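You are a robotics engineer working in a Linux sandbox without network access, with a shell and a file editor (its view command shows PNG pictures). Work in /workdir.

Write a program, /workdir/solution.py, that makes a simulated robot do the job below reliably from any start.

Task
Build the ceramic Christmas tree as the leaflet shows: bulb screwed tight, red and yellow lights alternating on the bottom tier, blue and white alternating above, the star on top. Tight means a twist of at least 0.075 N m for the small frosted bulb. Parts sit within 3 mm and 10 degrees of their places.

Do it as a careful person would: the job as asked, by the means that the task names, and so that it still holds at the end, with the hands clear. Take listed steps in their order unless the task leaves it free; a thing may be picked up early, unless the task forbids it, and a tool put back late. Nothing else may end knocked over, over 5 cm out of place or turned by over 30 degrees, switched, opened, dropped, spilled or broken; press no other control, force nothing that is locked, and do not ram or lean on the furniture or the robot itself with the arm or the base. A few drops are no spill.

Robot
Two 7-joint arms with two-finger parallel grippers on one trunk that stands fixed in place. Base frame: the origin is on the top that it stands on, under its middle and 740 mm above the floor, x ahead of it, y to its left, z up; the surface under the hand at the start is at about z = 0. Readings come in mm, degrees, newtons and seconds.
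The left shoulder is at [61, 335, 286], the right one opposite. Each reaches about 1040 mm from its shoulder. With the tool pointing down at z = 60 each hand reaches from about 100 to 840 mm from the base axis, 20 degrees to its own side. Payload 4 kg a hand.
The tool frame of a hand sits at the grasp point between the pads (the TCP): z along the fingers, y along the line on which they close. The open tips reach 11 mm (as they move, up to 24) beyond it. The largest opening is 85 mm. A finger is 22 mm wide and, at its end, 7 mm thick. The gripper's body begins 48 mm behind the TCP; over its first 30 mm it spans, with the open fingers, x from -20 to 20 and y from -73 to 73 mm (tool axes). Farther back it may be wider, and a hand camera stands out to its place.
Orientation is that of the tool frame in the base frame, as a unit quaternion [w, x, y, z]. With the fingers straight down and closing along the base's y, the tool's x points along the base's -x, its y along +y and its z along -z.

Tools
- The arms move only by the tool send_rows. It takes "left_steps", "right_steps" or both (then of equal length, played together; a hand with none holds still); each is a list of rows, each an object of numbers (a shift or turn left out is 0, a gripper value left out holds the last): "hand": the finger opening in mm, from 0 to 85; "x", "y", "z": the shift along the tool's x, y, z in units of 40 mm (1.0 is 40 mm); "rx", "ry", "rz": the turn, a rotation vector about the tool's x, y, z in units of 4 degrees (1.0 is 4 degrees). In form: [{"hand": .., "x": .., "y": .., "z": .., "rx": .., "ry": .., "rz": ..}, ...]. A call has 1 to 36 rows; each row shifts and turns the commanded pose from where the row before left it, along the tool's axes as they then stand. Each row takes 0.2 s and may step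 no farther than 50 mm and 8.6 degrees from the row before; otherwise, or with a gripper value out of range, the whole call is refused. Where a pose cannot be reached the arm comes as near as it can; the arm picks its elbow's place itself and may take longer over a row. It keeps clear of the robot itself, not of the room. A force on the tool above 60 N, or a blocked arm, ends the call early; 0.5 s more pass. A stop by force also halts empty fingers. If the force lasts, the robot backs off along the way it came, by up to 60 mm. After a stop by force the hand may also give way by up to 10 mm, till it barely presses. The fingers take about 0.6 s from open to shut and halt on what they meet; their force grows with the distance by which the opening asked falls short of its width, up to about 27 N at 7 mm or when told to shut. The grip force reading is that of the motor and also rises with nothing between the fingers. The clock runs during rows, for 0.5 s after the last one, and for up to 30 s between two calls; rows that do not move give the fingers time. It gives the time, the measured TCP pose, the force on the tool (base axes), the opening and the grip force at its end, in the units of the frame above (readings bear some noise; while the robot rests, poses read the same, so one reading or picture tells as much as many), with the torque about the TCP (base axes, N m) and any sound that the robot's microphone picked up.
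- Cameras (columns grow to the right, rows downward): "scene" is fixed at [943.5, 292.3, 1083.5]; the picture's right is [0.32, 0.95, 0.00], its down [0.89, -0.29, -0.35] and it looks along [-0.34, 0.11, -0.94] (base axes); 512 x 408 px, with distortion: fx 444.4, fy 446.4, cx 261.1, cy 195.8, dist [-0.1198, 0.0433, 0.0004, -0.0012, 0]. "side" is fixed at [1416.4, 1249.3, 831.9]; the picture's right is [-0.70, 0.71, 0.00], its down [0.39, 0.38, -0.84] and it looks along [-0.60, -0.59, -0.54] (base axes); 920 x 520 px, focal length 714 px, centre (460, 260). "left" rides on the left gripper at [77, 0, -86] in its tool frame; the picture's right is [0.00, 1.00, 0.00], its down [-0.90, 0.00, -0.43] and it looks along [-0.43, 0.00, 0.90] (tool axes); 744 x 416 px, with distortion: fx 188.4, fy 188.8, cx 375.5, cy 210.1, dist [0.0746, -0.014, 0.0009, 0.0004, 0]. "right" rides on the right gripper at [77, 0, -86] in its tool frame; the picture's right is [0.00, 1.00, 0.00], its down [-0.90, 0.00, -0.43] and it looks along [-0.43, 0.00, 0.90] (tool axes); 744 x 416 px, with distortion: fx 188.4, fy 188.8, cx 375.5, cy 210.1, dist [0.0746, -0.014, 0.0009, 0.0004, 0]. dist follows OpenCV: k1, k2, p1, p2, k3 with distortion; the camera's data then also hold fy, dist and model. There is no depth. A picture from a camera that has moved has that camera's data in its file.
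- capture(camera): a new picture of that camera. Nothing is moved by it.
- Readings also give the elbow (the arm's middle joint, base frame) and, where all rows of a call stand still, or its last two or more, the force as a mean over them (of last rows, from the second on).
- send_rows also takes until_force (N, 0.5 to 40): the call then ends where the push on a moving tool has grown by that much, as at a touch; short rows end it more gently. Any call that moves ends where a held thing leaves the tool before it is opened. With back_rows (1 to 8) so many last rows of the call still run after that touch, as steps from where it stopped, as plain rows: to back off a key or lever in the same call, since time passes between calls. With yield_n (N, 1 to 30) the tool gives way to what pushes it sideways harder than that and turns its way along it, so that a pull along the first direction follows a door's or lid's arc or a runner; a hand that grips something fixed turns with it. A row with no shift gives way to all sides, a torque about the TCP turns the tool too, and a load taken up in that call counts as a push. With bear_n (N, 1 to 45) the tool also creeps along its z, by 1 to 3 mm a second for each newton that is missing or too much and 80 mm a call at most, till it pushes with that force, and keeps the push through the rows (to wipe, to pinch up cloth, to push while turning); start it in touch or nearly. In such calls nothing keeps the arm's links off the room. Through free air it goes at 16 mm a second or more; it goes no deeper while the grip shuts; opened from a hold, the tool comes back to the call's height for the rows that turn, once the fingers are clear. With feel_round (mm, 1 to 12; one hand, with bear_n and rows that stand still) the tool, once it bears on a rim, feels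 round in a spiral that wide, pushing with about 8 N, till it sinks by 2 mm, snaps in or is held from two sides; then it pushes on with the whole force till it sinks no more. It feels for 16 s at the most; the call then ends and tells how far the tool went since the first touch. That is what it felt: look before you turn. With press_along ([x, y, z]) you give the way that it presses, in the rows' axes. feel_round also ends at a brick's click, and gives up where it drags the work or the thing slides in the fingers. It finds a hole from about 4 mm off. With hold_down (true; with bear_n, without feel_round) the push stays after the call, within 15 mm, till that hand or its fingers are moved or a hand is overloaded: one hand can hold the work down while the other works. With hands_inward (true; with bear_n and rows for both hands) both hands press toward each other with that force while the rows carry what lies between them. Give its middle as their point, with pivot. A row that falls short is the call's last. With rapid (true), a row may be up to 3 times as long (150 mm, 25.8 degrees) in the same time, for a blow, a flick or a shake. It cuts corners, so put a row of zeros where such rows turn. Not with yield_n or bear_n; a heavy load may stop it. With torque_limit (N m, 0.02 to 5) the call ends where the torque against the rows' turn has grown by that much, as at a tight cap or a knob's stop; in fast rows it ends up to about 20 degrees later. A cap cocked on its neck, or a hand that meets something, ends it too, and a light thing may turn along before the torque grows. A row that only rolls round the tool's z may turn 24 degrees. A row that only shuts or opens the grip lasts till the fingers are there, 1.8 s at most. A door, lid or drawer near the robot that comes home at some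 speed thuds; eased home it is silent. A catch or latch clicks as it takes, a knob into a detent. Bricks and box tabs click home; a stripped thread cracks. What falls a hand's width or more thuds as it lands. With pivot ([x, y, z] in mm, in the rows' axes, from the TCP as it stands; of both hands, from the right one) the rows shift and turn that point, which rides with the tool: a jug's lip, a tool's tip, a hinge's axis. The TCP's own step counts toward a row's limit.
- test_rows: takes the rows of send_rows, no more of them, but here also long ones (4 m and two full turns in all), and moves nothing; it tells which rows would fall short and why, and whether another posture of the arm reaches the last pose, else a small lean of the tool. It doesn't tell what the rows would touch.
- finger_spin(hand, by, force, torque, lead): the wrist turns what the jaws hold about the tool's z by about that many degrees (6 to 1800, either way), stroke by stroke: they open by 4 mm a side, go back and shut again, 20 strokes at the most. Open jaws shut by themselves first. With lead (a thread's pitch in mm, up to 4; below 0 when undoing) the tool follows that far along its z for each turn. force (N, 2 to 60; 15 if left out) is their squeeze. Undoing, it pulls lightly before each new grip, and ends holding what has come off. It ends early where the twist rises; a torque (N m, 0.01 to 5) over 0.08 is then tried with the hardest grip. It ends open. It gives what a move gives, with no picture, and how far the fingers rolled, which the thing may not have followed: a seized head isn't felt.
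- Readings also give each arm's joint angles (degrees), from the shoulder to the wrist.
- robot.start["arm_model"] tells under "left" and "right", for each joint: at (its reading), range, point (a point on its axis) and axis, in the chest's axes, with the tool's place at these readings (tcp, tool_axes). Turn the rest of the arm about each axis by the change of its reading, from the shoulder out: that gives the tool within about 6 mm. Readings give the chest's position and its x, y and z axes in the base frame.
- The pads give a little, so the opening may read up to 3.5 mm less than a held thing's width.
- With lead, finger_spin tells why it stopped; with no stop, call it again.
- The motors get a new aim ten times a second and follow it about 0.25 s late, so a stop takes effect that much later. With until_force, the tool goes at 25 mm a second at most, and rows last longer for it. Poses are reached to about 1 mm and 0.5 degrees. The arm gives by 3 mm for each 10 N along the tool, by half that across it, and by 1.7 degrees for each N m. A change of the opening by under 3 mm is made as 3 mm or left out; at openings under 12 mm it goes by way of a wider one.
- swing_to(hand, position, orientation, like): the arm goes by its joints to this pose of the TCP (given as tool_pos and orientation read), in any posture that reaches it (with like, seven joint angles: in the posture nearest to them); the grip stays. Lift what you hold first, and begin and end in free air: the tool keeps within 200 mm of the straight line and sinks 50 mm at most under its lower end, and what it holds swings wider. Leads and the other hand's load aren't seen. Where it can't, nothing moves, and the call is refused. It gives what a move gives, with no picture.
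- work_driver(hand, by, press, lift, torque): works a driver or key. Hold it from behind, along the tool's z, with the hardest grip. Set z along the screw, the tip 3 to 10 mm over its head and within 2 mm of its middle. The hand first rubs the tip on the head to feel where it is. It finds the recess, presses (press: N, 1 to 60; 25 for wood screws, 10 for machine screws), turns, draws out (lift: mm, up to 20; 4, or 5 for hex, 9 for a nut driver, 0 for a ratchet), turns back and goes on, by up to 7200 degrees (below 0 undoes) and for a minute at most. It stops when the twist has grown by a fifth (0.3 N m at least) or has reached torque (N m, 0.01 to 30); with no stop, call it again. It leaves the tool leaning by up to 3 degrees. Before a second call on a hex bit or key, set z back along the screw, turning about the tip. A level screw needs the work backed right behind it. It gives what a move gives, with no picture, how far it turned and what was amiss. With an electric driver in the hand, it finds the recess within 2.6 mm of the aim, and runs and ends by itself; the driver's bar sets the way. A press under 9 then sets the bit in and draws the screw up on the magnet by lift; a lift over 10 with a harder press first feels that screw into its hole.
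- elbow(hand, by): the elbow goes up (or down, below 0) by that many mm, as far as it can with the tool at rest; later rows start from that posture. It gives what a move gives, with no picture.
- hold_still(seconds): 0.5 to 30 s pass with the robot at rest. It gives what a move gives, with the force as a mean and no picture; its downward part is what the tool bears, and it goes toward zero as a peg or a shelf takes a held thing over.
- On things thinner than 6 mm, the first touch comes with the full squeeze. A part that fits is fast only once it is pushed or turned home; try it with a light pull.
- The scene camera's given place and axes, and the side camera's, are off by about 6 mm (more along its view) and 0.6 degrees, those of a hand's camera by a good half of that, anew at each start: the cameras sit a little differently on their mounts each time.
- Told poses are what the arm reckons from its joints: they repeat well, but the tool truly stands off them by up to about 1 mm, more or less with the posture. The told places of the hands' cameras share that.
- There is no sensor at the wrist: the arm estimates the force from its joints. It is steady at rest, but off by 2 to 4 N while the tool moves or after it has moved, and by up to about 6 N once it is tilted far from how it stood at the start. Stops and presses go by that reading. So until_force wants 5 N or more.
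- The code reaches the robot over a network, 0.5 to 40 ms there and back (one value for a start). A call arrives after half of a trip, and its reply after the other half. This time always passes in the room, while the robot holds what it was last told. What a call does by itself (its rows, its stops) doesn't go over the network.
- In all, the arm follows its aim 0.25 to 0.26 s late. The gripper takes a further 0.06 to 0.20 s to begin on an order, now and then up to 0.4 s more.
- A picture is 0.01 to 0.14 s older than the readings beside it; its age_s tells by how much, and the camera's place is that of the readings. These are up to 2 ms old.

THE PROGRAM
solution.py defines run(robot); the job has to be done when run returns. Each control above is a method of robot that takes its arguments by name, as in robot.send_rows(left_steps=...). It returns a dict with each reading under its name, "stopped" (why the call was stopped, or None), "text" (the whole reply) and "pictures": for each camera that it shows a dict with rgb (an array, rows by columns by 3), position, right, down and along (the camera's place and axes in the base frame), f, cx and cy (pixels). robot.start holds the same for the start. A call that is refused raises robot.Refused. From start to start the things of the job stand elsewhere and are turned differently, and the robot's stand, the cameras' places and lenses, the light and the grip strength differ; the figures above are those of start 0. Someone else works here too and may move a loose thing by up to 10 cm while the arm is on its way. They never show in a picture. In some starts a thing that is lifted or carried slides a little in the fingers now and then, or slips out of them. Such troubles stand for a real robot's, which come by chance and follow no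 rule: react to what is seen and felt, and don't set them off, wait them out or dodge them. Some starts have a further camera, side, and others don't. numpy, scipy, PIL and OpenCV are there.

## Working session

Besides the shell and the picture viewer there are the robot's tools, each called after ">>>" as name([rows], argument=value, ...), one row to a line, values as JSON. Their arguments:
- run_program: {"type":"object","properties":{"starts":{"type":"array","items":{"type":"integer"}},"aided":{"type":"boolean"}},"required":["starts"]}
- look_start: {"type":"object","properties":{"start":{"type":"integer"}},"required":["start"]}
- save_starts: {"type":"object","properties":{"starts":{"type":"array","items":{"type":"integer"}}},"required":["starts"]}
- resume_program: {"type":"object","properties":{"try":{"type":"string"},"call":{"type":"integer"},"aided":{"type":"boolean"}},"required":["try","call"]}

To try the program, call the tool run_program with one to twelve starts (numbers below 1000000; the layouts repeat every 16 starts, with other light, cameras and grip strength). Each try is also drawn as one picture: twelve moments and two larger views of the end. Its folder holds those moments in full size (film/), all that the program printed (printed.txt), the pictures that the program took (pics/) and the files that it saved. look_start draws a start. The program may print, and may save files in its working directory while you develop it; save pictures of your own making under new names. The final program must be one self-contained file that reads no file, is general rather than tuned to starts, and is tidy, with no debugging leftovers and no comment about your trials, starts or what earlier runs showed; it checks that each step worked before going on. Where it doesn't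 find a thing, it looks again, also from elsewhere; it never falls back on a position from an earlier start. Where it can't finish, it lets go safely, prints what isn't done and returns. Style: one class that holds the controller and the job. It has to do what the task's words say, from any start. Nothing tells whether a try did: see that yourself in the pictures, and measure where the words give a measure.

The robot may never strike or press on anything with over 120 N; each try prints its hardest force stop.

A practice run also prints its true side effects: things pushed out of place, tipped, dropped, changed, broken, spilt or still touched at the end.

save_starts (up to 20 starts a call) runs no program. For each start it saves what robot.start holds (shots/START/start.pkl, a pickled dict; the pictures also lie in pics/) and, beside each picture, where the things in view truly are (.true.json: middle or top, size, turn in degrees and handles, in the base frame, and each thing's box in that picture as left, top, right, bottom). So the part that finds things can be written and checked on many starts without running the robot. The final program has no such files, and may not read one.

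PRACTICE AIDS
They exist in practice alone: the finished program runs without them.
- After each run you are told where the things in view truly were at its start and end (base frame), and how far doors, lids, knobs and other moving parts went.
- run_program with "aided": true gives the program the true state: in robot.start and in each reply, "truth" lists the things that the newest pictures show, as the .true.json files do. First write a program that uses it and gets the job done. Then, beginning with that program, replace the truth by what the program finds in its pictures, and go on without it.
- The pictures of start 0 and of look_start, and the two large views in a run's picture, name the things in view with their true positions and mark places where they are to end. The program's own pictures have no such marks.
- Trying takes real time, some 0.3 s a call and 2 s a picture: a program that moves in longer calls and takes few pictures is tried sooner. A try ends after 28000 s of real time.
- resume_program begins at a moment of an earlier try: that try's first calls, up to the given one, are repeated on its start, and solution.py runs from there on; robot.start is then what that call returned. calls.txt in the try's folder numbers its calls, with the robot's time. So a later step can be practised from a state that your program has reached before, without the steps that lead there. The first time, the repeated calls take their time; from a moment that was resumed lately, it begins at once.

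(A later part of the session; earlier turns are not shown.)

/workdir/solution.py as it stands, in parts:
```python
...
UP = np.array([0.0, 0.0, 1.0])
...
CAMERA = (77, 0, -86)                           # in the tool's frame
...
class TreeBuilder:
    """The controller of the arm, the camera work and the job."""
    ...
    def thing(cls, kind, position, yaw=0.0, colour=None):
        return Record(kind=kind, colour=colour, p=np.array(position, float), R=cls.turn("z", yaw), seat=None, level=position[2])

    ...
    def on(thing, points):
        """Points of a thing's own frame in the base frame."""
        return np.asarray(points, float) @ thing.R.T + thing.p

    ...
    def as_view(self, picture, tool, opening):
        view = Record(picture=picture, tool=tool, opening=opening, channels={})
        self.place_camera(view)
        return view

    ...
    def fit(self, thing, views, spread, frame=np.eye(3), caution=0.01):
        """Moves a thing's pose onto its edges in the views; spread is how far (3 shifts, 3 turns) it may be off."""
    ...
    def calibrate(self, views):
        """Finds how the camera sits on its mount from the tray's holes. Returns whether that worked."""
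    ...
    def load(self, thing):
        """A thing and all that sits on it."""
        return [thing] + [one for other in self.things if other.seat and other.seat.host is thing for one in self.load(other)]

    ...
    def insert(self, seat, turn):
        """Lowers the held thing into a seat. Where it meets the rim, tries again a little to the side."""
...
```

View /workdir/dev/endstar.png

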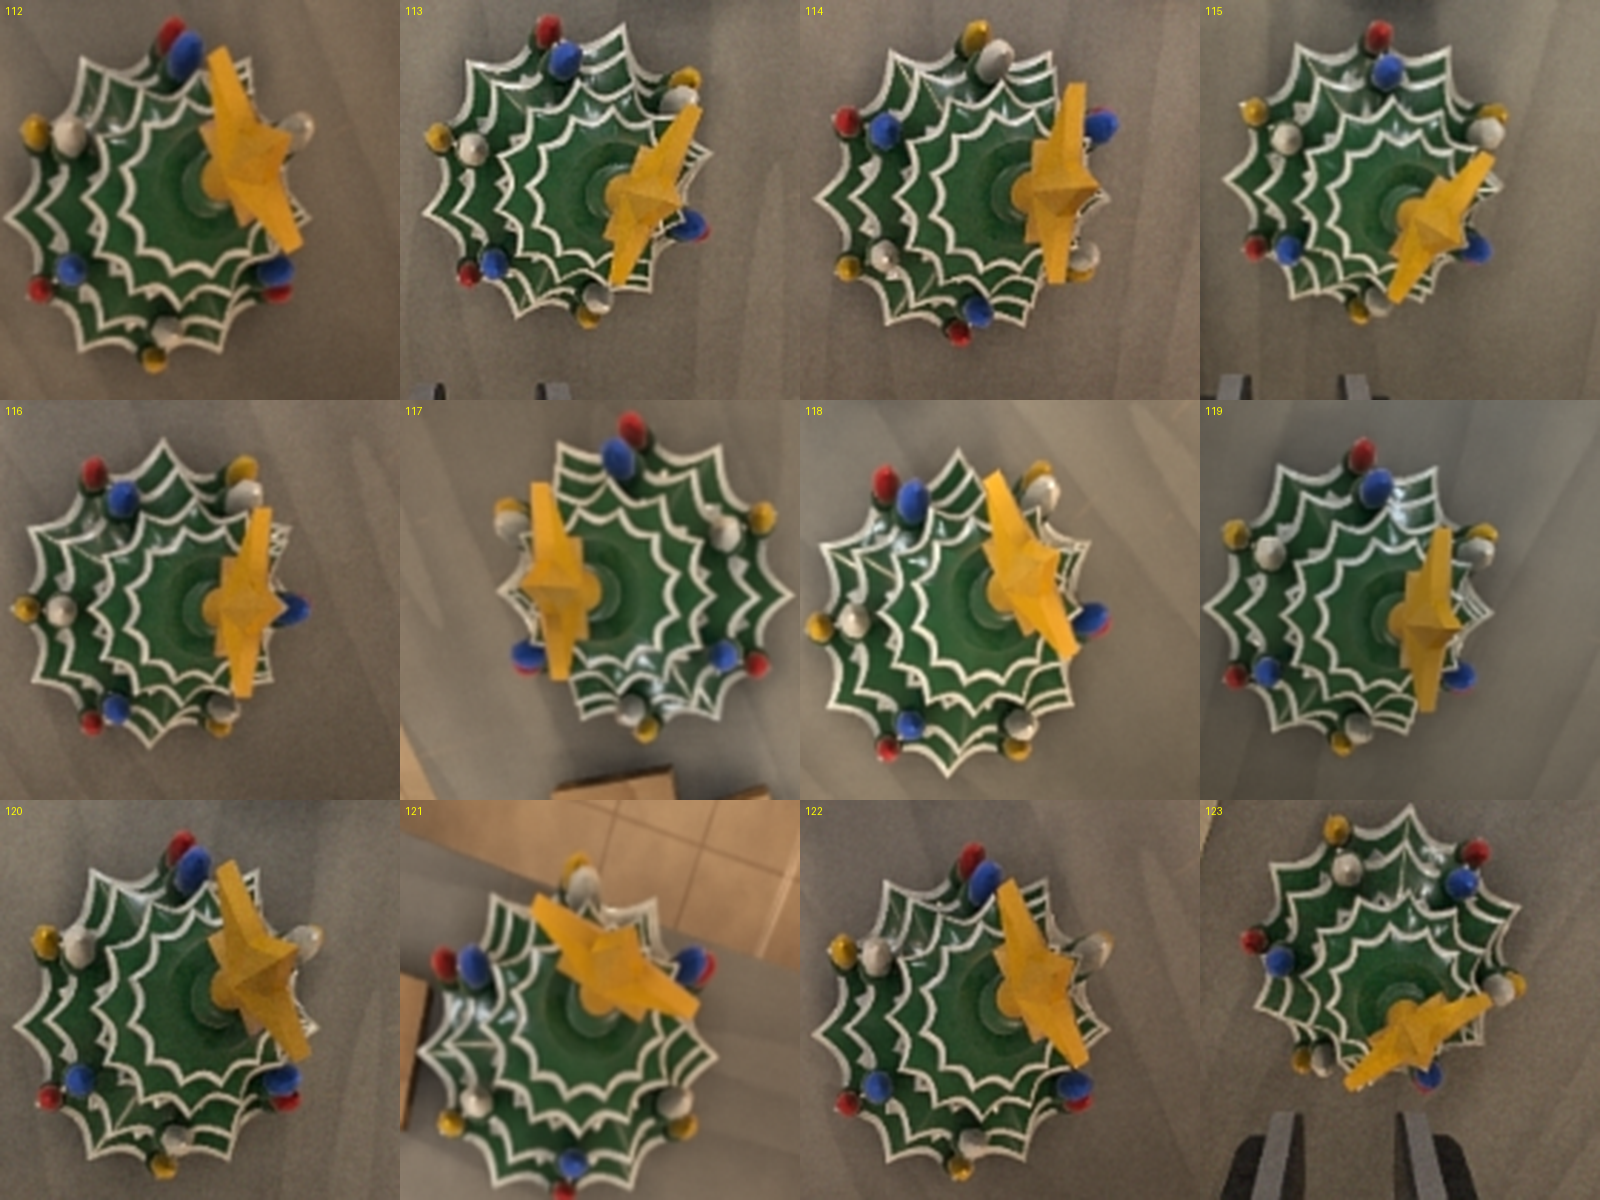

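```bash
cd /workdir && sed -n 420,760p solution.py
```

```text
                if thing is self.held and name == "white":
                    name = "shaded"
                elif thing.kind == "peg" and thing is not self.held and self.upright(thing):
                    keep &= points[:, 2] > (19 if name == "white" else 11)      # below that it is in its own shadow
                if keep.any():
                    found.append((view, name, points[keep], step[keep]))
        return found

    def contrast(self, edges, positions, axes):
        """For each of several poses, by how many noise levels each edge point stands out."""
        columns = [np.zeros((len(positions), 0))]
        for view, name, points, step in edges:
            pixels = self.project(view, points @ axes.transpose(0, 2, 1) + positions[:, None])
            image = self.channel(view, name)
            rise = (self.sample(image, pixels + step) - self.sample(image, pixels - step)) / NOISE[name]
            columns.append(np.abs(rise).mean(-1) if name == "shaded" else rise)
        return np.hstack(columns)

    def judge(self, thing, views):
        """Notes the share of a thing's edges that the views show (NaN where it is out of view), and how sharply."""
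        values = self.contrast(self.edges(thing, views, 1.0), thing.p[None], thing.R[None])
        thing.seen, thing.sharp = (np.tanh(values).mean(), np.arcsinh(values).mean()) if values.size >= 12 else (np.nan, 0)

    def fit(self, thing, views, spread, frame=np.eye(3), caution=0.01):
        """Moves a thing's pose onto its edges in the views; spread is how far (3 shifts, 3 turns) it may be off."""
        spread = np.array(spread, float)
        free = spread > 0
        middle = UP * {"peg": 20, "bulb": 34, "star": 36}.get(thing.kind, 20)
        centre, axes = self.on(thing, middle), thing.R

        def poses(shares):
            change = np.zeros((len(shares), 6))
            change[:, free] = shares * spread[free]
            turned = Rotation.from_rotvec(change[:, 3:] @ frame.T, degrees=True).as_matrix() @ axes
            return centre + change[:, :3] @ frame.T - turned @ middle, turned

        mean, scatter = np.zeros(free.sum()), np.eye(free.sum())
        for gap in (2.0, 1.4, 0.9, 0.9):
            edges = self.edges(thing, views, gap)
            if sum(len(points) for _, _, points, _ in edges) < 12:
                break
            for _ in range(2):
                shares = self.random.multivariate_normal(mean, scatter, 45 * free.sum())
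                score = np.arcsinh(self.contrast(edges, *poses(shares))).mean(1) - caution * (shares ** 2).sum(1)
                best = shares[np.argsort(-score)[:len(shares) // 9]]
                mean, scatter = best.mean(0), 0.85 * np.cov(best.T).reshape(scatter.shape) + 0.15 * scatter
            (thing.p,), (thing.R,) = poses(mean[None])
        self.judge(thing, views)

    # ------------------------------------------------------------------ the hand and the arm

    @staticmethod
    def finger_tip(opening):
        """How far the finger tips reach beyond the TCP."""
        return float(np.interp(opening, (0, 25, 40, 52, 65, 75, 85), (24.2, 24, 23, 21.5, 18.5, 15.5, 11)))

    @classmethod
    def hand_boxes(cls, opening):
        """The hand as boxes (low corner, high corner) in the tool's frame; the last three are out of the camera's sight."""
        tip, gap = cls.finger_tip(opening), opening / 2
        finger = [((-11, gap, tip - 38), (11, gap + 7.5, tip)),
                  ((-8, gap + 7, tip - 38), (8, gap + 14, tip - 4)),
                  ((-20, gap * 0.6 + 3, -78), (20, gap + 18, tip - 37)),
                  ((-15, gap, -78), (15, min(gap + 42, 74), tip - 44))]
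        mirrored = [((low[0], -high[1], low[2]), (high[0], -low[1], high[2])) for low, high in finger]
        span = min(gap + 58, 74)
        return finger + mirrored + [((-20, -span, -100), (20, span, -48)), ((-38, -45, -150), (38, 45, -78)),
                                    ((38, -25, -112), (98, 25, -72)), ((0, -48, -163), (86, 48, -134)),
                                    ((-56, -19, -118), (-33, 19, -78))]

    @classmethod
    @lru_cache
    def hand_points(cls, opening):
        """Points all over the hand and the wrist, in the tool's frame."""
        clouds = [cls.ring(50, height, 24) for height in range(-300, -149, 25)]
        for low, high in cls.hand_boxes(opening):
            spacing = 6 if high[2] > 0 else 11
            grid = np.array(list(product(*(np.linspace(a, b, int((b - a) / spacing) + 2) for a, b in zip(low, high)))))
            clouds.append(grid[((grid == low) | (grid == high)).any(1)])
        return np.vstack(clouds)

    def posture(self, pose):
        """The arm with its elbow up: points along it, its stretch, and its last three joint angles."""
        axes = self.hand_axes(pose[3:])
        wrist = pose[:3] - WRIST * axes[:, 2]
        line = wrist - self.shoulder
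        stretch = np.linalg.norm(line)
        line /= stretch
        across = np.cross(UP, line) / np.hypot(*line[:2])
        along = min((stretch ** 2 + UPPER_ARM ** 2 - FOREARM ** 2) / (2 * stretch), UPPER_ARM)
        elbow = self.shoulder + along * line + np.sqrt(UPPER_ARM ** 2 - along ** 2) * np.cross(line, across)
        forearm = (wrist - elbow) / np.linalg.norm(wrist - elbow)
        hinge = np.cross(forearm, axes[:, 2])

        def between(a, b, axis):
            return np.degrees(np.arctan2(np.cross(a, b) @ axis, a @ b))

        joints = (between(across, hinge, forearm), np.degrees(np.arccos(forearm @ axes[:, 2])),
                  self.wrap(between(hinge, -axes[:, 1], axes[:, 2]) + 8))
        links = np.r_[np.linspace(self.shoulder, elbow, 9)[4:], np.linspace(elbow, wrist, 7)[1:]]
        return links, stretch, joints

    # ------------------------------------------------------------------ finding the things

    @staticmethod
    def prisms(thing):
        """A thing's bulk as upright prisms: x, y, heading, half length, half width, rounding, top."""
        x, y, z = thing.p
        axis = thing.R[:, 2]
        yaw = np.degrees(np.arctan2(thing.R[1, 0], thing.R[0, 0]))
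        if thing.kind in WOOD:
            return [(x, y, yaw, *WOOD[thing.kind], 0, WOOD_TOP)]
        if thing.kind == "star" and axis[2] > 0.9:
            return [(x, y, yaw, 23, 3, 0, z + 46), (x, y, yaw, 2, 0, 6.5, z + 61)]
        if thing.kind in BULK:
            return [(x, y, 0, 0, 0, radius, z + top) for radius, top in BULK[thing.kind]]
        balls = BALLS[thing.kind]
        if axis[2] > 0.9:
            return [(x, y, 0, 0, 0, max(radius for _, radius in balls), z + sum(balls[-1]))]
        return [(*(thing.p + along * axis)[:2], 0, 0, 0, radius, z + along * axis[2] + radius) for along, radius in balls]

    @staticmethod
    def gaps(points, prisms):
        """Horizontal and vertical distance of each point from each prism; below zero within it."""
        x, y, yaw, length, width, rounding, top = np.array(prisms, float).reshape(-1, 7).T
        dx, dy = points[..., :1] - x, points[..., 1:2] - y
        cos, sin = np.cos(np.radians(yaw)), np.sin(np.radians(yaw))
        a, b = np.abs(dx * cos + dy * sin) - length, np.abs(dy * cos - dx * sin) - width
        beside = np.hypot(np.maximum(a, 0), np.maximum(b, 0)) + np.minimum(np.maximum(a, b), 0) - rounding
        return beside, points[..., 2:] - top

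    def covered(self, points, things, margin):
        """Which points lie within a margin of the ground that these things cover."""
        prisms = [prism for thing in things for prism in self.prisms(thing)[:1 if thing.kind in BULK else None]]
        return (self.gaps(np.asarray(points, float), prisms)[0] < margin).any(-1)

    def close_views(self, thing, views, count=4):
        middle = self.on(thing, UP * 20)
        views = [view for view in views if self.visible(view, self.project(view, middle[None]))[0]]
        return sorted(views, key=lambda view: np.linalg.norm(view.eye - middle))[:count]

    def best_fit(self, guesses, views, spread, caution=0.01):
        """Fits each guess at a thing and returns the one that the views show best."""
        for guess in guesses:
            self.fit(guess, self.close_views(guess, views), spread, caution=caution)
        return max(guesses, key=lambda guess: guess.sharp)

    def table_colour(self, views):
        grid = self.table_grid(0, 12).reshape(-1, 3)
        colours = []
        for view in views:
            pixels = self.project(view, grid)
            colours.append(self.sample(view.picture["rgb"], pixels)[self.visible(view, pixels)])
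        return np.median(np.vstack(colours), axis=0)

    def wood_places(self, layer, half_x, half_y):
        """Where a wooden board of this size may lie."""
        x, y = np.meshgrid(np.arange(-half_x - 6, half_x + 7, 3), np.arange(-half_y - 6, half_y + 7, 3))
        points = np.c_[x.ravel(), y.ravel(), np.zeros(x.size)]
        inside = (np.abs(points[:, 0]) < half_x) & (np.abs(points[:, 1]) < half_y)
        return self.candidates(np.clip(layer, 0, 0.35), points[inside], points[~inside], range(0, 180, 3))

    def hole_pixel(self, view, hole, reach):
        """The pixel at the middle of a tray hole that lies within reach of the given place, if it is in plain view."""
        offsets = np.arange(-reach - 9, reach + 9.1, 0.5)
        patch = np.stack([*np.meshgrid(offsets, offsets, indexing="ij"), np.zeros((len(offsets),) * 2)], -1) + hole
        pixels = self.project(view, patch)
        light = self.sample(self.channel(view, "light"), pixels)
        spots = cv2.GaussianBlur(light, (0, 0), 9) - cv2.GaussianBlur(light, (0, 0), 3)
        middle = patch[18:-18, 18:-18].reshape(-1, 3)[spots[18:-18, 18:-18].argmax()]
        radius = np.linalg.norm(patch - middle, axis=-1)
        rim = light[abs(radius - 7) < 1]
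        wood, dark = np.median(rim), light[radius < 3].min()
        if dark > 0.7 * wood or rim.min() < 0.75 * wood or not self.visible(view, pixels)[radius < 8].all():
            return None
        weight = np.clip(((wood - light) / (wood - dark) - 0.3) / 0.4, 0, 1) * (radius < 6.5)
        return self.project(view, (patch * weight[..., None]).sum((0, 1)) / weight.sum())

    def calibrate(self, views):
        """Finds how the camera sits on its mount from the tray's holes. Returns whether that worked."""
        self.grey = self.table_colour(views)
        for view in views:
            view.channels.clear()
        places = self.wood_places(self.top_view(views, "wood", WOOD_TOP), *WOOD["tray"])
        if not places:
            return False
        guess = np.r_[self.mount, places[0]]

        def holes(values):
            return self.on(self.thing("tray", (*values[6:8], 0), values[8]), TRAY_HOLES)

        def errors(values):
            lenses = [self.mounted(view.picture, values[:6]) for view in views]
            cameras = [Record(picture=view.picture, eye=eye, axes=axes) for view, (eye, axes) in zip(views, lenses)]
            places = holes(values)
            return np.concatenate([self.project(cameras[i], places[j]) - pixel for i, j, pixel in sightings]
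                                  + [values[:6] * (0.01, 0.01, 0.01, 0.1, 0.1, 0.1)])

        for reach in (14, 4):
            sightings = [(i, j, self.hole_pixel(view, hole, reach)) for i, view in enumerate(views)
                         for j, hole in enumerate(holes(guess)) if np.linalg.norm((hole - view.eye)[:2]) < 240]
            sightings = [sighting for sighting in sightings if sighting[2] is not None]
            if len(sightings) < 24:
                return False
            result = least_squares(lambda change: errors(guess + change - 1), np.ones(9),
                                   loss="soft_l1", f_scale=0.3, diff_step=0.02)
            guess = guess + result.x - 1
            self.mount = guess[:6]
            for view in views:
                self.place_camera(view)
        return np.median(np.abs(result.fun)) < 0.3

    def all_of(self, kind, colour=None):
        return [thing for thing in self.things if thing.kind == kind and colour in (None, thing.colour)]

    def one(self, kind):
        if not self.all_of(kind):
            raise RuntimeError(f"the {kind} is not to be seen")
        return self.all_of(kind)[0]

    def missing(self):
        """The (kind, colour) of the things whose places aren't known."""
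        return [part for part, count in PARTS.items() if len(self.all_of(*part)) < count]

    def located(self):
        """The known things but for the one in the hand, and for the tree while it is adrift."""
        return [thing for thing in self.things
                if thing is not self.held and not (self.adrift and self.root(thing).kind == "base")]

    def take_stock(self, views):
        """Adds the missing things that these views show to the known ones."""
        views = [self.without(view, [thing for thing in self.located() if thing.kind in ("peg", "star")]) for view in views]
        clear = [self.without(view, [thing for thing in self.located() if thing.kind in BULK]) for view in views]
        maps = {}

        def layer(name, height):
            """A top view without the known things that reach to about that height."""
            if (name, height) not in maps:
                maps[name, height] = self.top_view(clear, name, height)
            there = [thing for thing in self.located() if thing.p[2] < height < self.prisms(thing)[-1][6] + 5]
            return np.where(self.covered(self.table_grid(0), there, 2), np.median(maps[name, height]), maps[name, height])

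        if self.adrift:
            self.find_tree(clear, layer)
        for kind, colour in self.missing():
            finder = self.find_wood if kind in WOOD else self.find_ceramic if kind in BULK else self.find_small
            found = self.find_seated(views, kind, colour) + finder(clear, layer, kind, colour)
            for thing in sorted(found, key=lambda thing: -thing.sharp):
                if (kind, colour) in self.missing() and thing.seen > self.enough(thing) and self.has_room(thing):
                    self.things.append(thing)
        self.ghosts = [ghost for ghost in self.ghosts if (ghost.kind, ghost.colour) in self.missing()]

    @staticmethod
    def enough(thing):
        """The share of a thing's edges that has to be seen: less where it is partly hidden, and for the glinting star."""
        if thing.kind in SMALL:
            return (0.6 if thing.seat else 0.75) - 0.2 * (thing.kind == "star")
        return 0.5

    def has_room(self, thing):
        """Whether a thing can be where it seems to be, for the known things; a large one may have shoved small ones aside."""
        if thing.seat:
            return bool(self.free([thing.seat]))
        foot = np.r_[self.on(thing, UP * 20)[:2], thing.p[2]]
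        low = [other for other in self.located()
               if other.p[2] < self.prisms(thing)[0][6] and (thing.kind in SMALL or other.kind not in SMALL)]
        beside, above = self.gaps(foot, [prism for other in low for prism in self.prisms(other)])
        return self.over_table(foot) and not ((beside < 4) & (above < 0)).any()

    def find_wood(self, views, layer, kind, colour):
        return [self.best_fit([self.thing(kind, (x, y, 0) + self.turn("z", yaw)[:, 1] * shift, yaw + turn)
                               for shift in (-10, -5, 0, 5, 10) for turn in (0, 180)], views, (2, 2, 0, 0, 0, 1.5))
                for x, y, yaw in self.wood_places(layer("wood", WOOD_TOP), *WOOD[kind])]

    def find_seated(self, views, kind, colour):
        """A thing in one of the places that are made for it."""
        if kind == "peg":
            seats = self.tray_seats() + self.socket_seats(colour)
        else:
            seats = self.stack_seats(kind) + self.block_seats(kind)
        turns = range(0, 180, 30) if kind == "star" else range(0, 60, 10) if kind in TIERS else (0,)
        spread = (1, 1, 0, 0, 0, {"star": 12, "peg": 0, "bulb": 0}.get(kind, 4))
        found = [self.best_fit([self.seated(kind, colour, seat, turn) for turn in turns], views, spread, 0.05)
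                 for seat in seats]
        return [thing for thing in found if self.sits(thing)]

    def ceramic_places(self, layer, kind, level=0):
        """Where the base or a tier may stand at that height."""
        radius = BULK[kind][0][0]
        name, most = ("white", 1.6) if kind == "base" else ("green", 0.15)
        inside = np.vstack([self.ring(r, 0, int(2 * r)) for r in np.arange(2, 0.8 * radius, 2)])
        return self.candidates(np.clip(layer(name, level + 28), 0, most), inside, self.ring(radius + 6, 0, 90), count=2)

    def ceramic_near(self, views, kind, place, level=0):
        best = self.thing(kind, (*place[:2], level))
        turn = 4 * (kind != "base")
        for spread, step in ((4, 10), (1.5, 15)):
            yaws = self.heading(best.R[:, 0]) + np.arange(0, 60 if turn else 1, step)
            best = self.best_fit([self.thing(kind, best.p, yaw) for yaw in yaws], views, (spread, spread, 0, 0, 0, turn))
        return best

    def find_ceramic(self, views, layer, kind, colour):
        """The base or a tier, standing on the table or else propped up on something."""
        places = self.ceramic_places(layer, kind)
        found = [self.ceramic_near(views, kind, place) for place in places]
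        if places and kind in TIERS and not any(thing.seen > 0.7 for thing in found):
            guesses = [self.thing(kind, (*places[0][:2], 20), yaw) for yaw in range(0, 120, 10)]
            for spread in ((6, 6, 12, 14, 14, 8), (3, 3, 5, 6, 6, 4)):
                propped = self.best_fit(guesses, views, spread)
            propped.level = propped.p[2]
            found += [propped] * bool(propped.seen > 0.7 and propped.level > 2)
        return found

    def find_tree(self, views, layer):
        """Finds the tree anew by its widest and its highest part, taking it to have turned as little as may be."""
        parts = [part for part in self.load(self.one("base")) if part.kind in BULK]
        widest, highest = parts[:2][-1], parts[-1]
        places = [highest.p] + self.ceramic_places(layer, widest.kind, widest.level)
        found = max((self.ceramic_near(views, highest.kind, place, highest.level) for place in places),
                    key=lambda found: found.sharp)
        if found.seen > 0.45:
            period = 30 if highest.kind == "top" else 60
            found.R = highest.R @ self.turn("z", self.wrap(self.heading(highest.R.T @ found.R[:, 0]), period))
            self.shift(parts[0], self.chain(found, self.inverse(highest)))
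            self.adrift = False

    def laid(self, kind, middle, heading, colour=None):
        """A small thing on its side, its thickest place resting on middle, its tip towards heading."""
        along, height, turn = LYING[kind]
        thing = self.thing(kind, middle + height * UP, 0, colour)
        thing.R = self.turn("ZYZ", (heading, 90, turn))
        thing.p -= along * thing.R[:, 2]
        return thing

    def find_small(self, views, layer, kind, colour):
        """The star, the bulb or the lights of one colour: standing on the table, or lying there or on the tray or block."""
        count = PARTS[kind, colour] - len(self.all_of(kind, colour))
        name = "gold" if kind == "star" else "pale" if colour in (None, "white") else colour
        found = []
        if kind == "peg":
            inside = np.r_[self.ring(1.5, 0, 6), self.ring(4, 0, 12)]
```

```bash
cd /workdir && sed -n 1040,1420p solution.py
```

```text
    def sits(self, thing):
        """Whether a thing stands in the middle of its seat, and is turned as the leaflet asks."""
        local = self.chain(self.inverse(self.seat_frame(thing.seat)), thing)
        period = thing.seat.turns.step
        return np.hypot(*local.p[:2]) < 4 and abs(self.wrap(self.heading(local.R[:, 0]), period)) < 8

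    def root(self, thing):
        return self.root(thing.seat.host) if thing.seat else thing

    def load(self, thing):
        """A thing and all that sits on it."""
        return [thing] + [one for other in self.things if other.seat and other.seat.host is thing for one in self.load(other)]

    def shift(self, thing, change):
        for one in self.load(thing):
            vars(one).update(vars(self.chain(change, one)))

    def free(self, seats):
        return [seat for seat in seats if not any(
            thing.seat and thing.seat.host is seat.host and np.allclose(thing.seat.p, seat.p) for thing in self.things)]

    def tray_seats(self):
        return self.free([self.seat(tray, hole - 12 * UP, 12, spare=5) for tray in self.all_of("tray") for hole in TRAY_HOLES])

    def block_seats(self, kind):
        foot = {"star": STAR_FOOT, "bulb": BULB_HOLE - 12 * UP}.get(kind)
        return [self.seat(block, foot, 12) for block in self.all_of("block") if foot is not None]

    def stack_seats(self, kind):
        host, height, depth, period = STACK.get(kind, (None,) * 4)
        return [self.seat(under, height * UP, depth, period) for under in self.all_of(host) if self.root(under).kind == "base"]

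    def socket_seats(self, colour):
        """The free sockets for a colour: every other one of its tier, counted from the same line on both tiers."""
        kind = next(kind for kind, colours in LIGHTS.items() if colour in colours)
        seats = []
        for tier in self.on_tree(kind):
            first = LIGHTS[kind].index(colour) + round(self.heading(self.one("large").R.T @ tier.R[:, 0]) / 60)
            seats += [self.seat(tier, socket * (1, 1, 0) + 10 * UP, 11.5) for socket in self.sockets(kind)[first % 2::2]]
        return self.free(seats)

    def on_tree(self, kind, colour=None):
        return [thing for thing in self.all_of(kind, colour) if thing.seat and self.root(thing).kind == "base"]

    def hand_pose(self, frame, hold):
        return self.pose_of(self.chain(frame, hold))

    def peek_pose(self, thing, pose):
        """From a held thing's last pose, one in which the camera looks past it and the fingers at what it is to go on."""
        back = max(BULK[thing.kind][0][0] + 30, 77) if thing.kind in TIERS else 35
        return pose + np.r_[70 * UP - back * self.hand_axes((pose[3], 0, 0))[:, 0], 0, 0, 0]

    def placing(self, thing, hold, width, seats):
        """The easiest (cost, seat, turn) at which the hand can put in a thing that it holds like this."""
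        prisms, opening = self.obstacles([thing]), round(width + 8)
        best = (np.inf, None, None)
        for seat in seats:
            for turn in seat.turns:
                pose = self.raised(self.hand_pose(self.seat_frame(seat, turn), hold), seat.spare)
                cost = self.cost(pose, opening, prisms, 45)
                if seat.host and cost < best[0]:
                    cost = max(cost, self.cost(self.peek_pose(thing, pose), opening, prisms, 0))
                best = min(best, (cost, seat, turn), key=lambda entry: entry[0])
            if best[0] < 0.8:
                break
        return best

    def taking(self, thing, style, prisms):
        """The easiest way to take a thing in this style."""
        tilt, x, z, along, width, *swing = style
        axes = self.turn("x", sum(swing)) @ self.hand_axes((0, 0, tilt))
        turns = GRIPS[thing.kind].turns if self.upright(thing) else (self.heading(-tilt * thing.R[2]),)
        unturned = Record(p=along * UP - axes @ (x, 0, z), R=axes)
        holds = [self.chain(self.thing(None, (0, 0, 0), turn), unturned) for turn in turns]
        best = Record(cost=np.inf)
        for tightness, spare in enumerate(GRIPS[thing.kind].spares):
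            for hold in holds if best.cost > 2 else ():
                cost = tightness + self.cost(self.hand_pose(thing, hold), round(width + spare), prisms, 55)
                if cost < best.cost:
                    best = Record(cost=cost, hold=hold, width=width, least=8 if swing else width, opening=width + spare)
        return best

    def plan(self, thing, seats):
        """The easiest grip on a thing with which it can also be put in one of the seats, or None."""
        grips, prisms = GRIPS[thing.kind], self.obstacles([thing])
        if self.upright(thing):
            styles = grips.upright
        else:
            styles = grips.standing_up if self.upright(seats[0]) else grips.shifting + SLANTED[thing.kind]
        best = Record(cost=np.inf)
        for rank, style in enumerate(styles):
            if best.cost < 1 + 0.5 * rank:
                break
            option = self.taking(thing, style, prisms)
            option.cost += 0.5 * rank
            if option.cost < best.cost:
                option.cost += self.placing(thing, option.hold, option.width, seats)[0]
                best = min(best, option, key=lambda option: option.cost)
        return best if best.cost < np.inf else None

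    def laying_seats(self, thing):
        """Clear places on the table, near a lying thing, from which it could be stood up with ease."""
        spots = np.array([(x, y, 0) for x in range(460, 701, 30) for y in range(120, 801, 30)], float)
        spots = spots[~self.covered(spots, [other for other in self.things if other is not thing], 45)]
        prisms, seats = self.obstacles([thing]), []
        for spot, heading in product(sorted(spots, key=lambda spot: np.linalg.norm(spot - thing.p)), range(0, 360, 30)):
            laid = self.laid(thing.kind, spot, heading)
            if self.taking(laid, GRIPS[thing.kind].standing_up[0], prisms).cost < 1.5:
                seats.append(self.seat(None, laid.p, 0, 180, R=laid.R))
                if len(seats) == 6:
                    break
        return seats

    # ------------------------------------------------------------------ taking and placing

    def refit(self, thing, view, moved):
        """Corrects a thing's pose from a view, and with it that of moved and its load. Returns whether it is still there."""
        over = self.on_tree("large") if thing.kind in SMALL and not thing.seat else []
        view = self.without(view, [self.held] + self.load(thing)[1:] + over)
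        turn = 0 if thing.kind in ("base", "peg", "bulb") and self.upright(thing) else 1.5
        for spread in (2,) if thing.kind in SMALL else (2, 5):
            fitted = Record(**vars(thing))
            if thing.kind in BULK:
                fitted.p = np.r_[thing.p[:2], thing.level]
            self.fit(fitted, [view], (spread, spread, 0.5 * (thing.kind in BULK), 0, 0, turn * spread))
            thing.seen, thing.sharp = fitted.seen, fitted.sharp
            if not fitted.seen < self.enough(thing) and np.linalg.norm(fitted.p - thing.p) < 3 * spread:
                self.shift(moved, self.chain(fitted, self.inverse(thing)))
                return True
        return False

    def refit_stack(self, host, view):
        """Corrects the pose of what a thing is to go on. The tiers shift a little on one another, so each is fitted."""
        root = self.root(host)
        parts = [part for part in self.load(root) if part.kind in TIERS] or [root]
        for part in parts:
            if not self.refit(part, view, root if part is parts[0] else part) and part is host:
                self.lose(root, "isn't where it was")

    def refit_held(self, view):
        """Finds how the held thing sits in the fingers now, for it may have slid."""
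        kind = self.held.kind
        spread = (1.5, 0.5, 2.5, 0.7, 1, 3) if kind in TIERS else (1, 0.3, 1, 0.5, 1.5, 5 * (kind == "star"))
        self.fit(self.held, [view], spread, view.tool.R, 0.03)
        self.hold = self.chain(self.inverse(self.held), view.tool)

    def reach(self, thing, grip, landmark):
        """Brings the open fingers round a thing, after a close look at it or at what it stands in."""
        self.aim = self.hand_pose(thing, grip.hold)
        self.travel(self.raised(self.aim, 55), grip.opening)
        if self.pose[2] > self.aim[2] + 100:
            self.feel(self.raised(self.aim, 80), 5, 8)
        if not self.refit(landmark, self.look(), landmark):
            self.lose(self.root(landmark), "isn't where it was")
        pose = self.hand_pose(thing, grip.hold)
        self.move(np.r_[pose[:2], self.pose[2], pose[3:]])
        if self.feel(pose, 5, 8) > 3 and self.feel(pose, 2, 8) > 3:
            self.lose(thing, "is in the fingers' way, or something near it")

    def close_on(self, thing, grip):
        self.grip(0)
        if not grip.least - 3 < self.opening < grip.width + 3:
            self.grip(grip.opening)
            self.lose(thing, "didn't come between the fingers")

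    def pick(self, thing, plan):
        self.inspected = False
        self.reach(thing, plan, thing)
        self.close_on(thing, plan)
        tool = self.frame(self.pose)
        across = tool.R[:, 1]
        thing.p = thing.p + across * (across @ (tool.p - self.on(thing, plan.hold.p)))
        self.origin = thing.seat or self.seat(None, thing.p, 0, 360, R=thing.R)
        self.held, self.hold, self.width, thing.seat = thing, self.chain(self.inverse(thing), tool), self.opening, None
        self.draw_out()
        self.move(self.raised(self.pose, 18), step=6)

    def draw_out(self):
        """Where the held thing reaches under the tree, draws it out from there."""
        for large in self.on_tree("large"):
            under = 4 - self.gaps(self.on(self.held, self.bulk_points(self.held)), self.prisms(large)[:1])[0].min()
            if under > 0 and self.held.p[2] < large.p[2] - 10:
                away = (self.held.p - large.p) * (1, 1, 0)
                lifted = self.raised(self.pose, 2)
                self.move(lifted, lifted + np.r_[away * under / np.linalg.norm(away), 0, 0, 0], step=4)

    def over_seat(self, seat, turn, height, offset=(0, 0)):
        """The pose that holds the held thing at a height over its place in a seat."""
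        return self.hand_pose(self.seat_frame(seat, turn), self.hold) + np.r_[offset, height, 0, 0, 0]

    def line_up(self, seat, turn):
        """Looks at the held thing and at what it is to go on, and brings it close over its seat."""
        thing, host = self.held, seat.host
        self.aim = self.over_seat(seat, turn, 0)
        if host:
            self.travel(self.peek_pose(thing, self.aim))
            view = self.look()
            self.refit_held(view)
            self.refit_stack(host, view)
            if thing.kind in TIERS:
                # The play of the tiers must not add up, so each goes a little towards the base's axis.
                inward = (self.root(host).p - host.p) @ host.R * (1, 1, 0)
                seat.p = seat.p * UP + inward / max(np.linalg.norm(inward), 1)
        self.travel(self.over_seat(seat, turn, seat.depth + 12))
        if thing.kind in TIERS or not host:
            self.refit_held(self.look())

    def height_in(self, seat):
        return (self.held.p - self.seat_frame(seat).p)[2]

    def rest_on_rim(self, seat):
        """A picture leaves open how far off a small held thing is; that it stands on a seat's rim settles it."""
        sight = self.held.p - self.on(self.frame(self.pose), CAMERA)
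        sight /= np.linalg.norm(sight)
        rise = seat.depth - 0.5 - self.height_in(seat)
        self.held.p = self.held.p + sight * np.clip(rise * sight[2] / (sight[2] ** 2 + 0.1), -3, 3)
        self.hold = self.chain(self.inverse(self.held), self.frame(self.pose))

    def insert(self, seat, turn):
        """Lowers the held thing into a seat. Where it meets the rim, tries again a little to the side."""
        tier = self.held.kind in TIERS
        force, home = (10, 6) if tier else (6, seat.spare + 3)
        for tries, offset in enumerate([(0, 0), (0, 0), *self.ring(1.5, 0, 5)[:, :2], *self.ring(3, 0, 8)[:, :2]]):
            self.feel(self.over_seat(seat, turn, seat.depth + 4, offset), 5, force)
            self.feel(self.over_seat(seat, turn, seat.spare - 3, offset), 1.5, force)
            if home < self.height_in(seat) + 1 < seat.depth - 4:
                self.feel(self.over_seat(seat, turn, seat.spare - 3, offset), 1, force + 6)
            if self.height_in(seat) < home:
                return
            if not tier and not tries:
                self.rest_on_rim(seat)
            self.move(self.raised(self.pose, 5 if tries % 6 else 12), step=5)
            if tries % 6 == 0 and (tier or tries):
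                self.line_up(seat, turn)
        raise RuntimeError(f"the {self.held.kind} doesn't go into its place")

    def place(self, seats):
        """Puts the held thing into the easiest of the seats, and checks it there. Returns whether one could be reached."""
        thing = self.held
        _, seat, turn = self.placing(thing, self.hold, self.width, seats)
        if seat is None:
            return False
        self.line_up(seat, turn)
        self.insert(seat, turn)
        self.held = None
        self.grip(self.width + 8)
        self.settle(thing, seat, turn)
        self.withdraw(45)
        self.confirm(thing, self.look())
        return True

    def confirm(self, thing, view):
        """Checks that a thing is where it was put."""
        if thing.seat and thing.kind == "bulb":
            return      # white on white: the fingers check it as they come to turn it
        if thing.seat and thing.kind in SMALL:
            fitted = Record(**vars(thing))
            self.fit(fitted, [view], (1, 1, 0, 0, 0, 4 * (thing.kind == "star")), caution=0.05)
            if fitted.seen < self.enough(thing):
                self.lose(thing, "doesn't stand in its place")
            return
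        if not self.refit(thing, view, thing):
            self.lose(thing, "isn't where it was put")
        if thing.seat and not self.sits(thing):
            thing.seat = None
            raise RuntimeError(f"the {thing.kind} sits askew")

    # ------------------------------------------------------------------ the job

    def loose_lights(self, colour=None):
        """The lights that aren't on the tree: lying ones first, then the nearest."""
        lights = [peg for peg in self.all_of("peg", colour) if not peg.seat or peg.seat.host.kind == "tray"]
        return sorted(lights, key=lambda peg: (self.upright(peg), peg.seat is not None, np.linalg.norm(peg.p - self.pose[:3])))

    def moves(self, things, goals):
        """The moves (thing, seats) that may get one of these things towards the goals, the most direct first."""
        for thing in things:
            yield thing, goals
        for thing in things:
            if thing.kind == "peg" and not thing.seat:
                yield thing, self.tray_seats()
        for thing in things:
            if not self.upright(thing):
                yield thing, self.laying_seats(thing)
        for thing, peg in product(things, self.loose_lights()):
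            if not peg.seat and 0 < np.linalg.norm(peg.p - thing.p) < 80:
                yield peg, self.tray_seats()

    def bring(self, things, goals):
        """Makes the next move that gets one of these things towards one of the goals."""
        if not things or not goals:
            raise RuntimeError("a part is not to be seen")
        seats = goals if any(thing is self.held for thing in things) else []
        if not self.held:
            plans = ((thing, seats, self.plan(thing, seats)) for thing, seats in self.moves(things, goals) if seats)
            thing, seats, plan = next((entry for entry in plans if entry[2]), (None,) * 3)
            if not plan:
                self.lose(things[0], "offers no grip")
            self.pick(thing, plan)
        if not self.place(seats):
            self.barred.append(self.aim)
            self.put_away()

    def put_away(self):
        """Parks the held thing in the tray, or puts it back."""
        thing = self.held
        if not (thing.kind == "peg" and self.place(self.tray_seats()) or self.place([self.origin])):
            raise RuntimeError(f"there is no place for the {thing.kind}")

    def hemmed_in(self, peg):
        """Whether the tree, once it is built, would cover a loose light or leave the hand no room at it."""
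        x, y, _ = self.one("base").p
        if peg.seat or np.linalg.norm(self.on(peg, 20 * UP)[:2] - (x, y)) > 170:
            return False
        prisms = np.r_[self.obstacles([peg]), [(x, y, 0, 0, 0, radius, top) for radius, top in TREE]]
        styles = GRIPS["peg"].upright if self.upright(peg) else GRIPS["peg"].shifting
        return self.gaps(self.on(peg, 20 * UP), prisms[-len(TREE):])[0].min() < 25 or all(
            self.taking(peg, style, prisms).cost > 6 for style in styles)

    def stack(self, kind):
        """Sets a part on the one under it. Before the large tier, lights that stand too close go to the tray."""
        close = list(filter(self.hemmed_in, self.loose_lights())) if kind == "large" else []
        if close:
            self.bring(close, self.tray_seats())
        else:
            self.bring(self.all_of(kind), self.stack_seats(kind))

    def set_light(self, colour):
        self.bring(self.loose_lights(colour), self.socket_seats(colour))

    def spin(self, degrees):
        """Turns the bulb. Returns whether the twist rose to the tight one, and after how many degrees."""
        self.call(self.robot.finger_spin, hand="left", by=degrees, torque=TIGHT, lead=np.copysign(2.5, degrees), force=20)
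        rolled = abs(self.reply.get("fingers rolled", 0))
        self.wound += np.copysign(rolled, degrees)
        return "twist" in (self.reply["stopped"] or ""), rolled

    def screw_bulb(self):
        """Screws the bulb in until, well down its thread, it doesn't give to a second try."""
        if not self.all_of("bulb"):     # the one place where it doesn't show is the base, so the fingers feel for it there
            self.things += [self.seated("bulb", None, seat) for seat in self.stack_seats("bulb")]
        if not self.on_tree("bulb"):
            self.wound = 0
            return self.stack("bulb")
        bulb = self.one("bulb")
        self.settle(bulb, bulb.seat, 0)
        hold = Record(p=(49 - 6 * min(self.wound / THREAD, 1)) * UP, R=self.hand_axes((0, 0, 0)))
        holds = [self.chain(self.thing(None, (0, 0, 0), turn), hold) for turn in range(0, 360, 10)]
        hold = min(holds, key=lambda hold: abs(self.posture(self.hand_pose(bulb, hold))[2][2]))
        grip = Record(hold=hold, least=22, width=22, opening=36)
        self.reach(bulb, grip, self.one("base"))
        self.close_on(bulb, grip)
        for _ in range(80):
            # The last part goes in short strokes, for the loose base turns along with a tight bulb.
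            stiff, rolled = self.spin(max(THREAD - 70 - self.wound, 12))
            self.tight = stiff and rolled < 7 and self.wound > 540
            if self.tight or self.wound > 1900:
                break
            if stiff and self.wound <= 540:
                self.spin(-180)
        self.withdraw(45)
        self.move(self.raised(self.aim, 45))
        if not self.tight:
            self.wound = min(self.wound, 720)
            raise RuntimeError("the bulb doesn't get tight")

    def inspect(self):
        """Looks at the finished tree from all round, and ends high over it."""
        large = self.one("large")
        for x, y, _ in self.on(large, self.sockets("large")):
            view = self.look_from(x, y, self.pose[3])
            for peg in self.on_tree("peg"):
                if np.hypot(*(peg.p[:2] - (x, y))) < 35:
                    self.confirm(peg, view)
        self.confirm(self.one("star"), self.look_from(*self.on(self.one("star"), (0, 45, 0))[:2], self.pose[3], 360))
        self.inspected = True

    def open_steps(self):
        """What is still to do, in the leaflet's order, as (name, next move)."""
        if not self.surveyed:
            yield "finding the parts", self.survey
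```

```bash
cd /workdir && cat > dev/endstar2.py <<'EOF'
import sys, glob, json, numpy as np, cv2
from PIL import Image
sys.path.insert(0,'/workdir')
from solution import *
tops = {112:(530,459),113:(560,463),114:(537,458),115:(483,440),116:(552,444),117:(561,482),118:(548,453),119:(489,418),120:(568,445),121:(665,486),122:(560,437),123:(495,479)}
C=np.array([[0,1,0],[-0.902,0,-0.431],[-0.431,0,0.902]]).T
def view(b,f,opening):
    c=json.load(open(f[:-3]+'json')); c['rgb']=np.array(Image.open(f).convert('RGB')); c['position']=np.array(c['position'])
    A=np.array([c['right'],c['down'],c['along']]).T
    R=A@C.T
    return b.as_view(c,Record(p=c['position']-R@CAMERA,R=R),opening)
for s,t in tops.items():
    b=TreeBuilder.__new__(TreeBuilder); b.random=np.random.default_rng(0); b.mount=np.zeros(6); b.grey=np.ones(3); b.things=[]; b.held=None
    fs=sorted(glob.glob(f'runs/032_start{s}/pics/*_left.png'), key=lambda f:int(f.split('/')[-1].split('_')[0]))
    fs=[f for f in fs if not f.split('/')[-1].startswith('000')]
    ok=b.calibrate([view(b,f,85) for f in fs[:11]])
    vs=[view(b,f,30) for f in fs[-7:]]
    gs=[b.thing('star',(*t,171),y) for y in range(0,180,15)]
    for g in gs: b.fit(g,vs,(1,1,0,0,0,8))
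    g=max(gs,key=lambda g:g.sharp)
    for _ in range(2): b.fit(g,vs,(1.5,1.5,3,3,3,3),caution=0.002)
    print(s,ok,'foot off',np.round(g.p-(*t,171),1),'middle off',np.round(b.on(g,UP*30)-(*t,201),1),'tilt %.1f'%np.degrees(np.arccos(g.R[2,2])),'seen %.2f'%g.seen,flush=True)
EOF
python3 dev/endstar2.py; for s in 113 114 115 119 123; do echo == $s; ls runs/032_start$s/film; done
```

```text
112 True foot off [-0.2 -0.3 -0.2] middle off [-0.5 -0.4 -0.2] tilt 0.6 seen 0.88
113 True foot off [ 1.1  0.  -0.5] middle off [ 1.5 -0.2 -0.5] tilt 0.9 seen 0.96
114 True foot off [ 0.8  0.  -0.3] middle off [ 0.8 -0.1 -0.3] tilt 0.2 seen 0.90
115 True foot off [ 0.7  0.5 -0.7] middle off [ 1.2  0.3 -0.7] tilt 1.0 seen 0.95
116 True foot off [ 1.3 -0.  -0.5] middle off [ 1.6 -0.1 -0.5] tilt 0.7 seen 0.93
117 True foot off [ 0.8  1.  -0.2] middle off [ 0.7  1.1 -0.2] tilt 0.3 seen 0.88
118 True foot off [ 0.5 -0.3 -0.4] middle off [ 0.6 -0.2 -0.4] tilt 0.4 seen 0.89
119 True foot off [ 0.1 -0.1 -0.4] middle off [-0.  -0.1 -0.4] tilt 0.2 seen 0.92
120 True foot off [ 0.8  0.8 -0.3] middle off [ 0.7  0.6 -0.3] tilt 0.4 seen 0.88
121 True foot off [-1.6  0.3 -0.7] middle off [-1.5  0.1 -0.7] tilt 0.4 seen 0.92
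122 True foot off [ 0.3 -0.7 -0.3] middle off [ 0.4 -0.7 -0.3] tilt 0.1 seen 0.96
123 True foot off [-0.9 -0.7 -0.3] middle off [-0.6 -0.8 -0.3] tilt 0.5 seen 0.91
== 113
00_0s.png
01_23s.png
02_47s.png
03_97s.png
04_124s.png
05_213s.png
06_279s.png
07_346s.png
08_427s.png
09_528s.png
10_652s.png
11_766s.png
== 114
00_0s.png
01_23s.png
02_76s.png
03_96s.png
04_120s.png
05_150s.png
06_259s.png
07_325s.png
08_405s.png
09_473s.png
10_587s.png
11_712s.png
== 115
00_0s.png
01_23s.png
02_46s.png
03_100s.png
04_126s.png
05_211s.png
06_278s.png
07_343s.png
08_425s.png
09_555s.png
10_685s.png
11_838s.png
== 119
00_0s.png
01_23s.png
02_81s.png
03_106s.png
04_135s.png
05_168s.png
06_274s.png
07_347s.png
08_429s.png
09_530s.png
10_690s.png
11_832s.png
== 123
00_0s.png
01_23s.png
02_84s.png
03_112s.png
04_143s.png
05_233s.png
06_335s.png
07_415s.png
08_511s.png
09_630s.png
10_865s.png
11_969s.png
```

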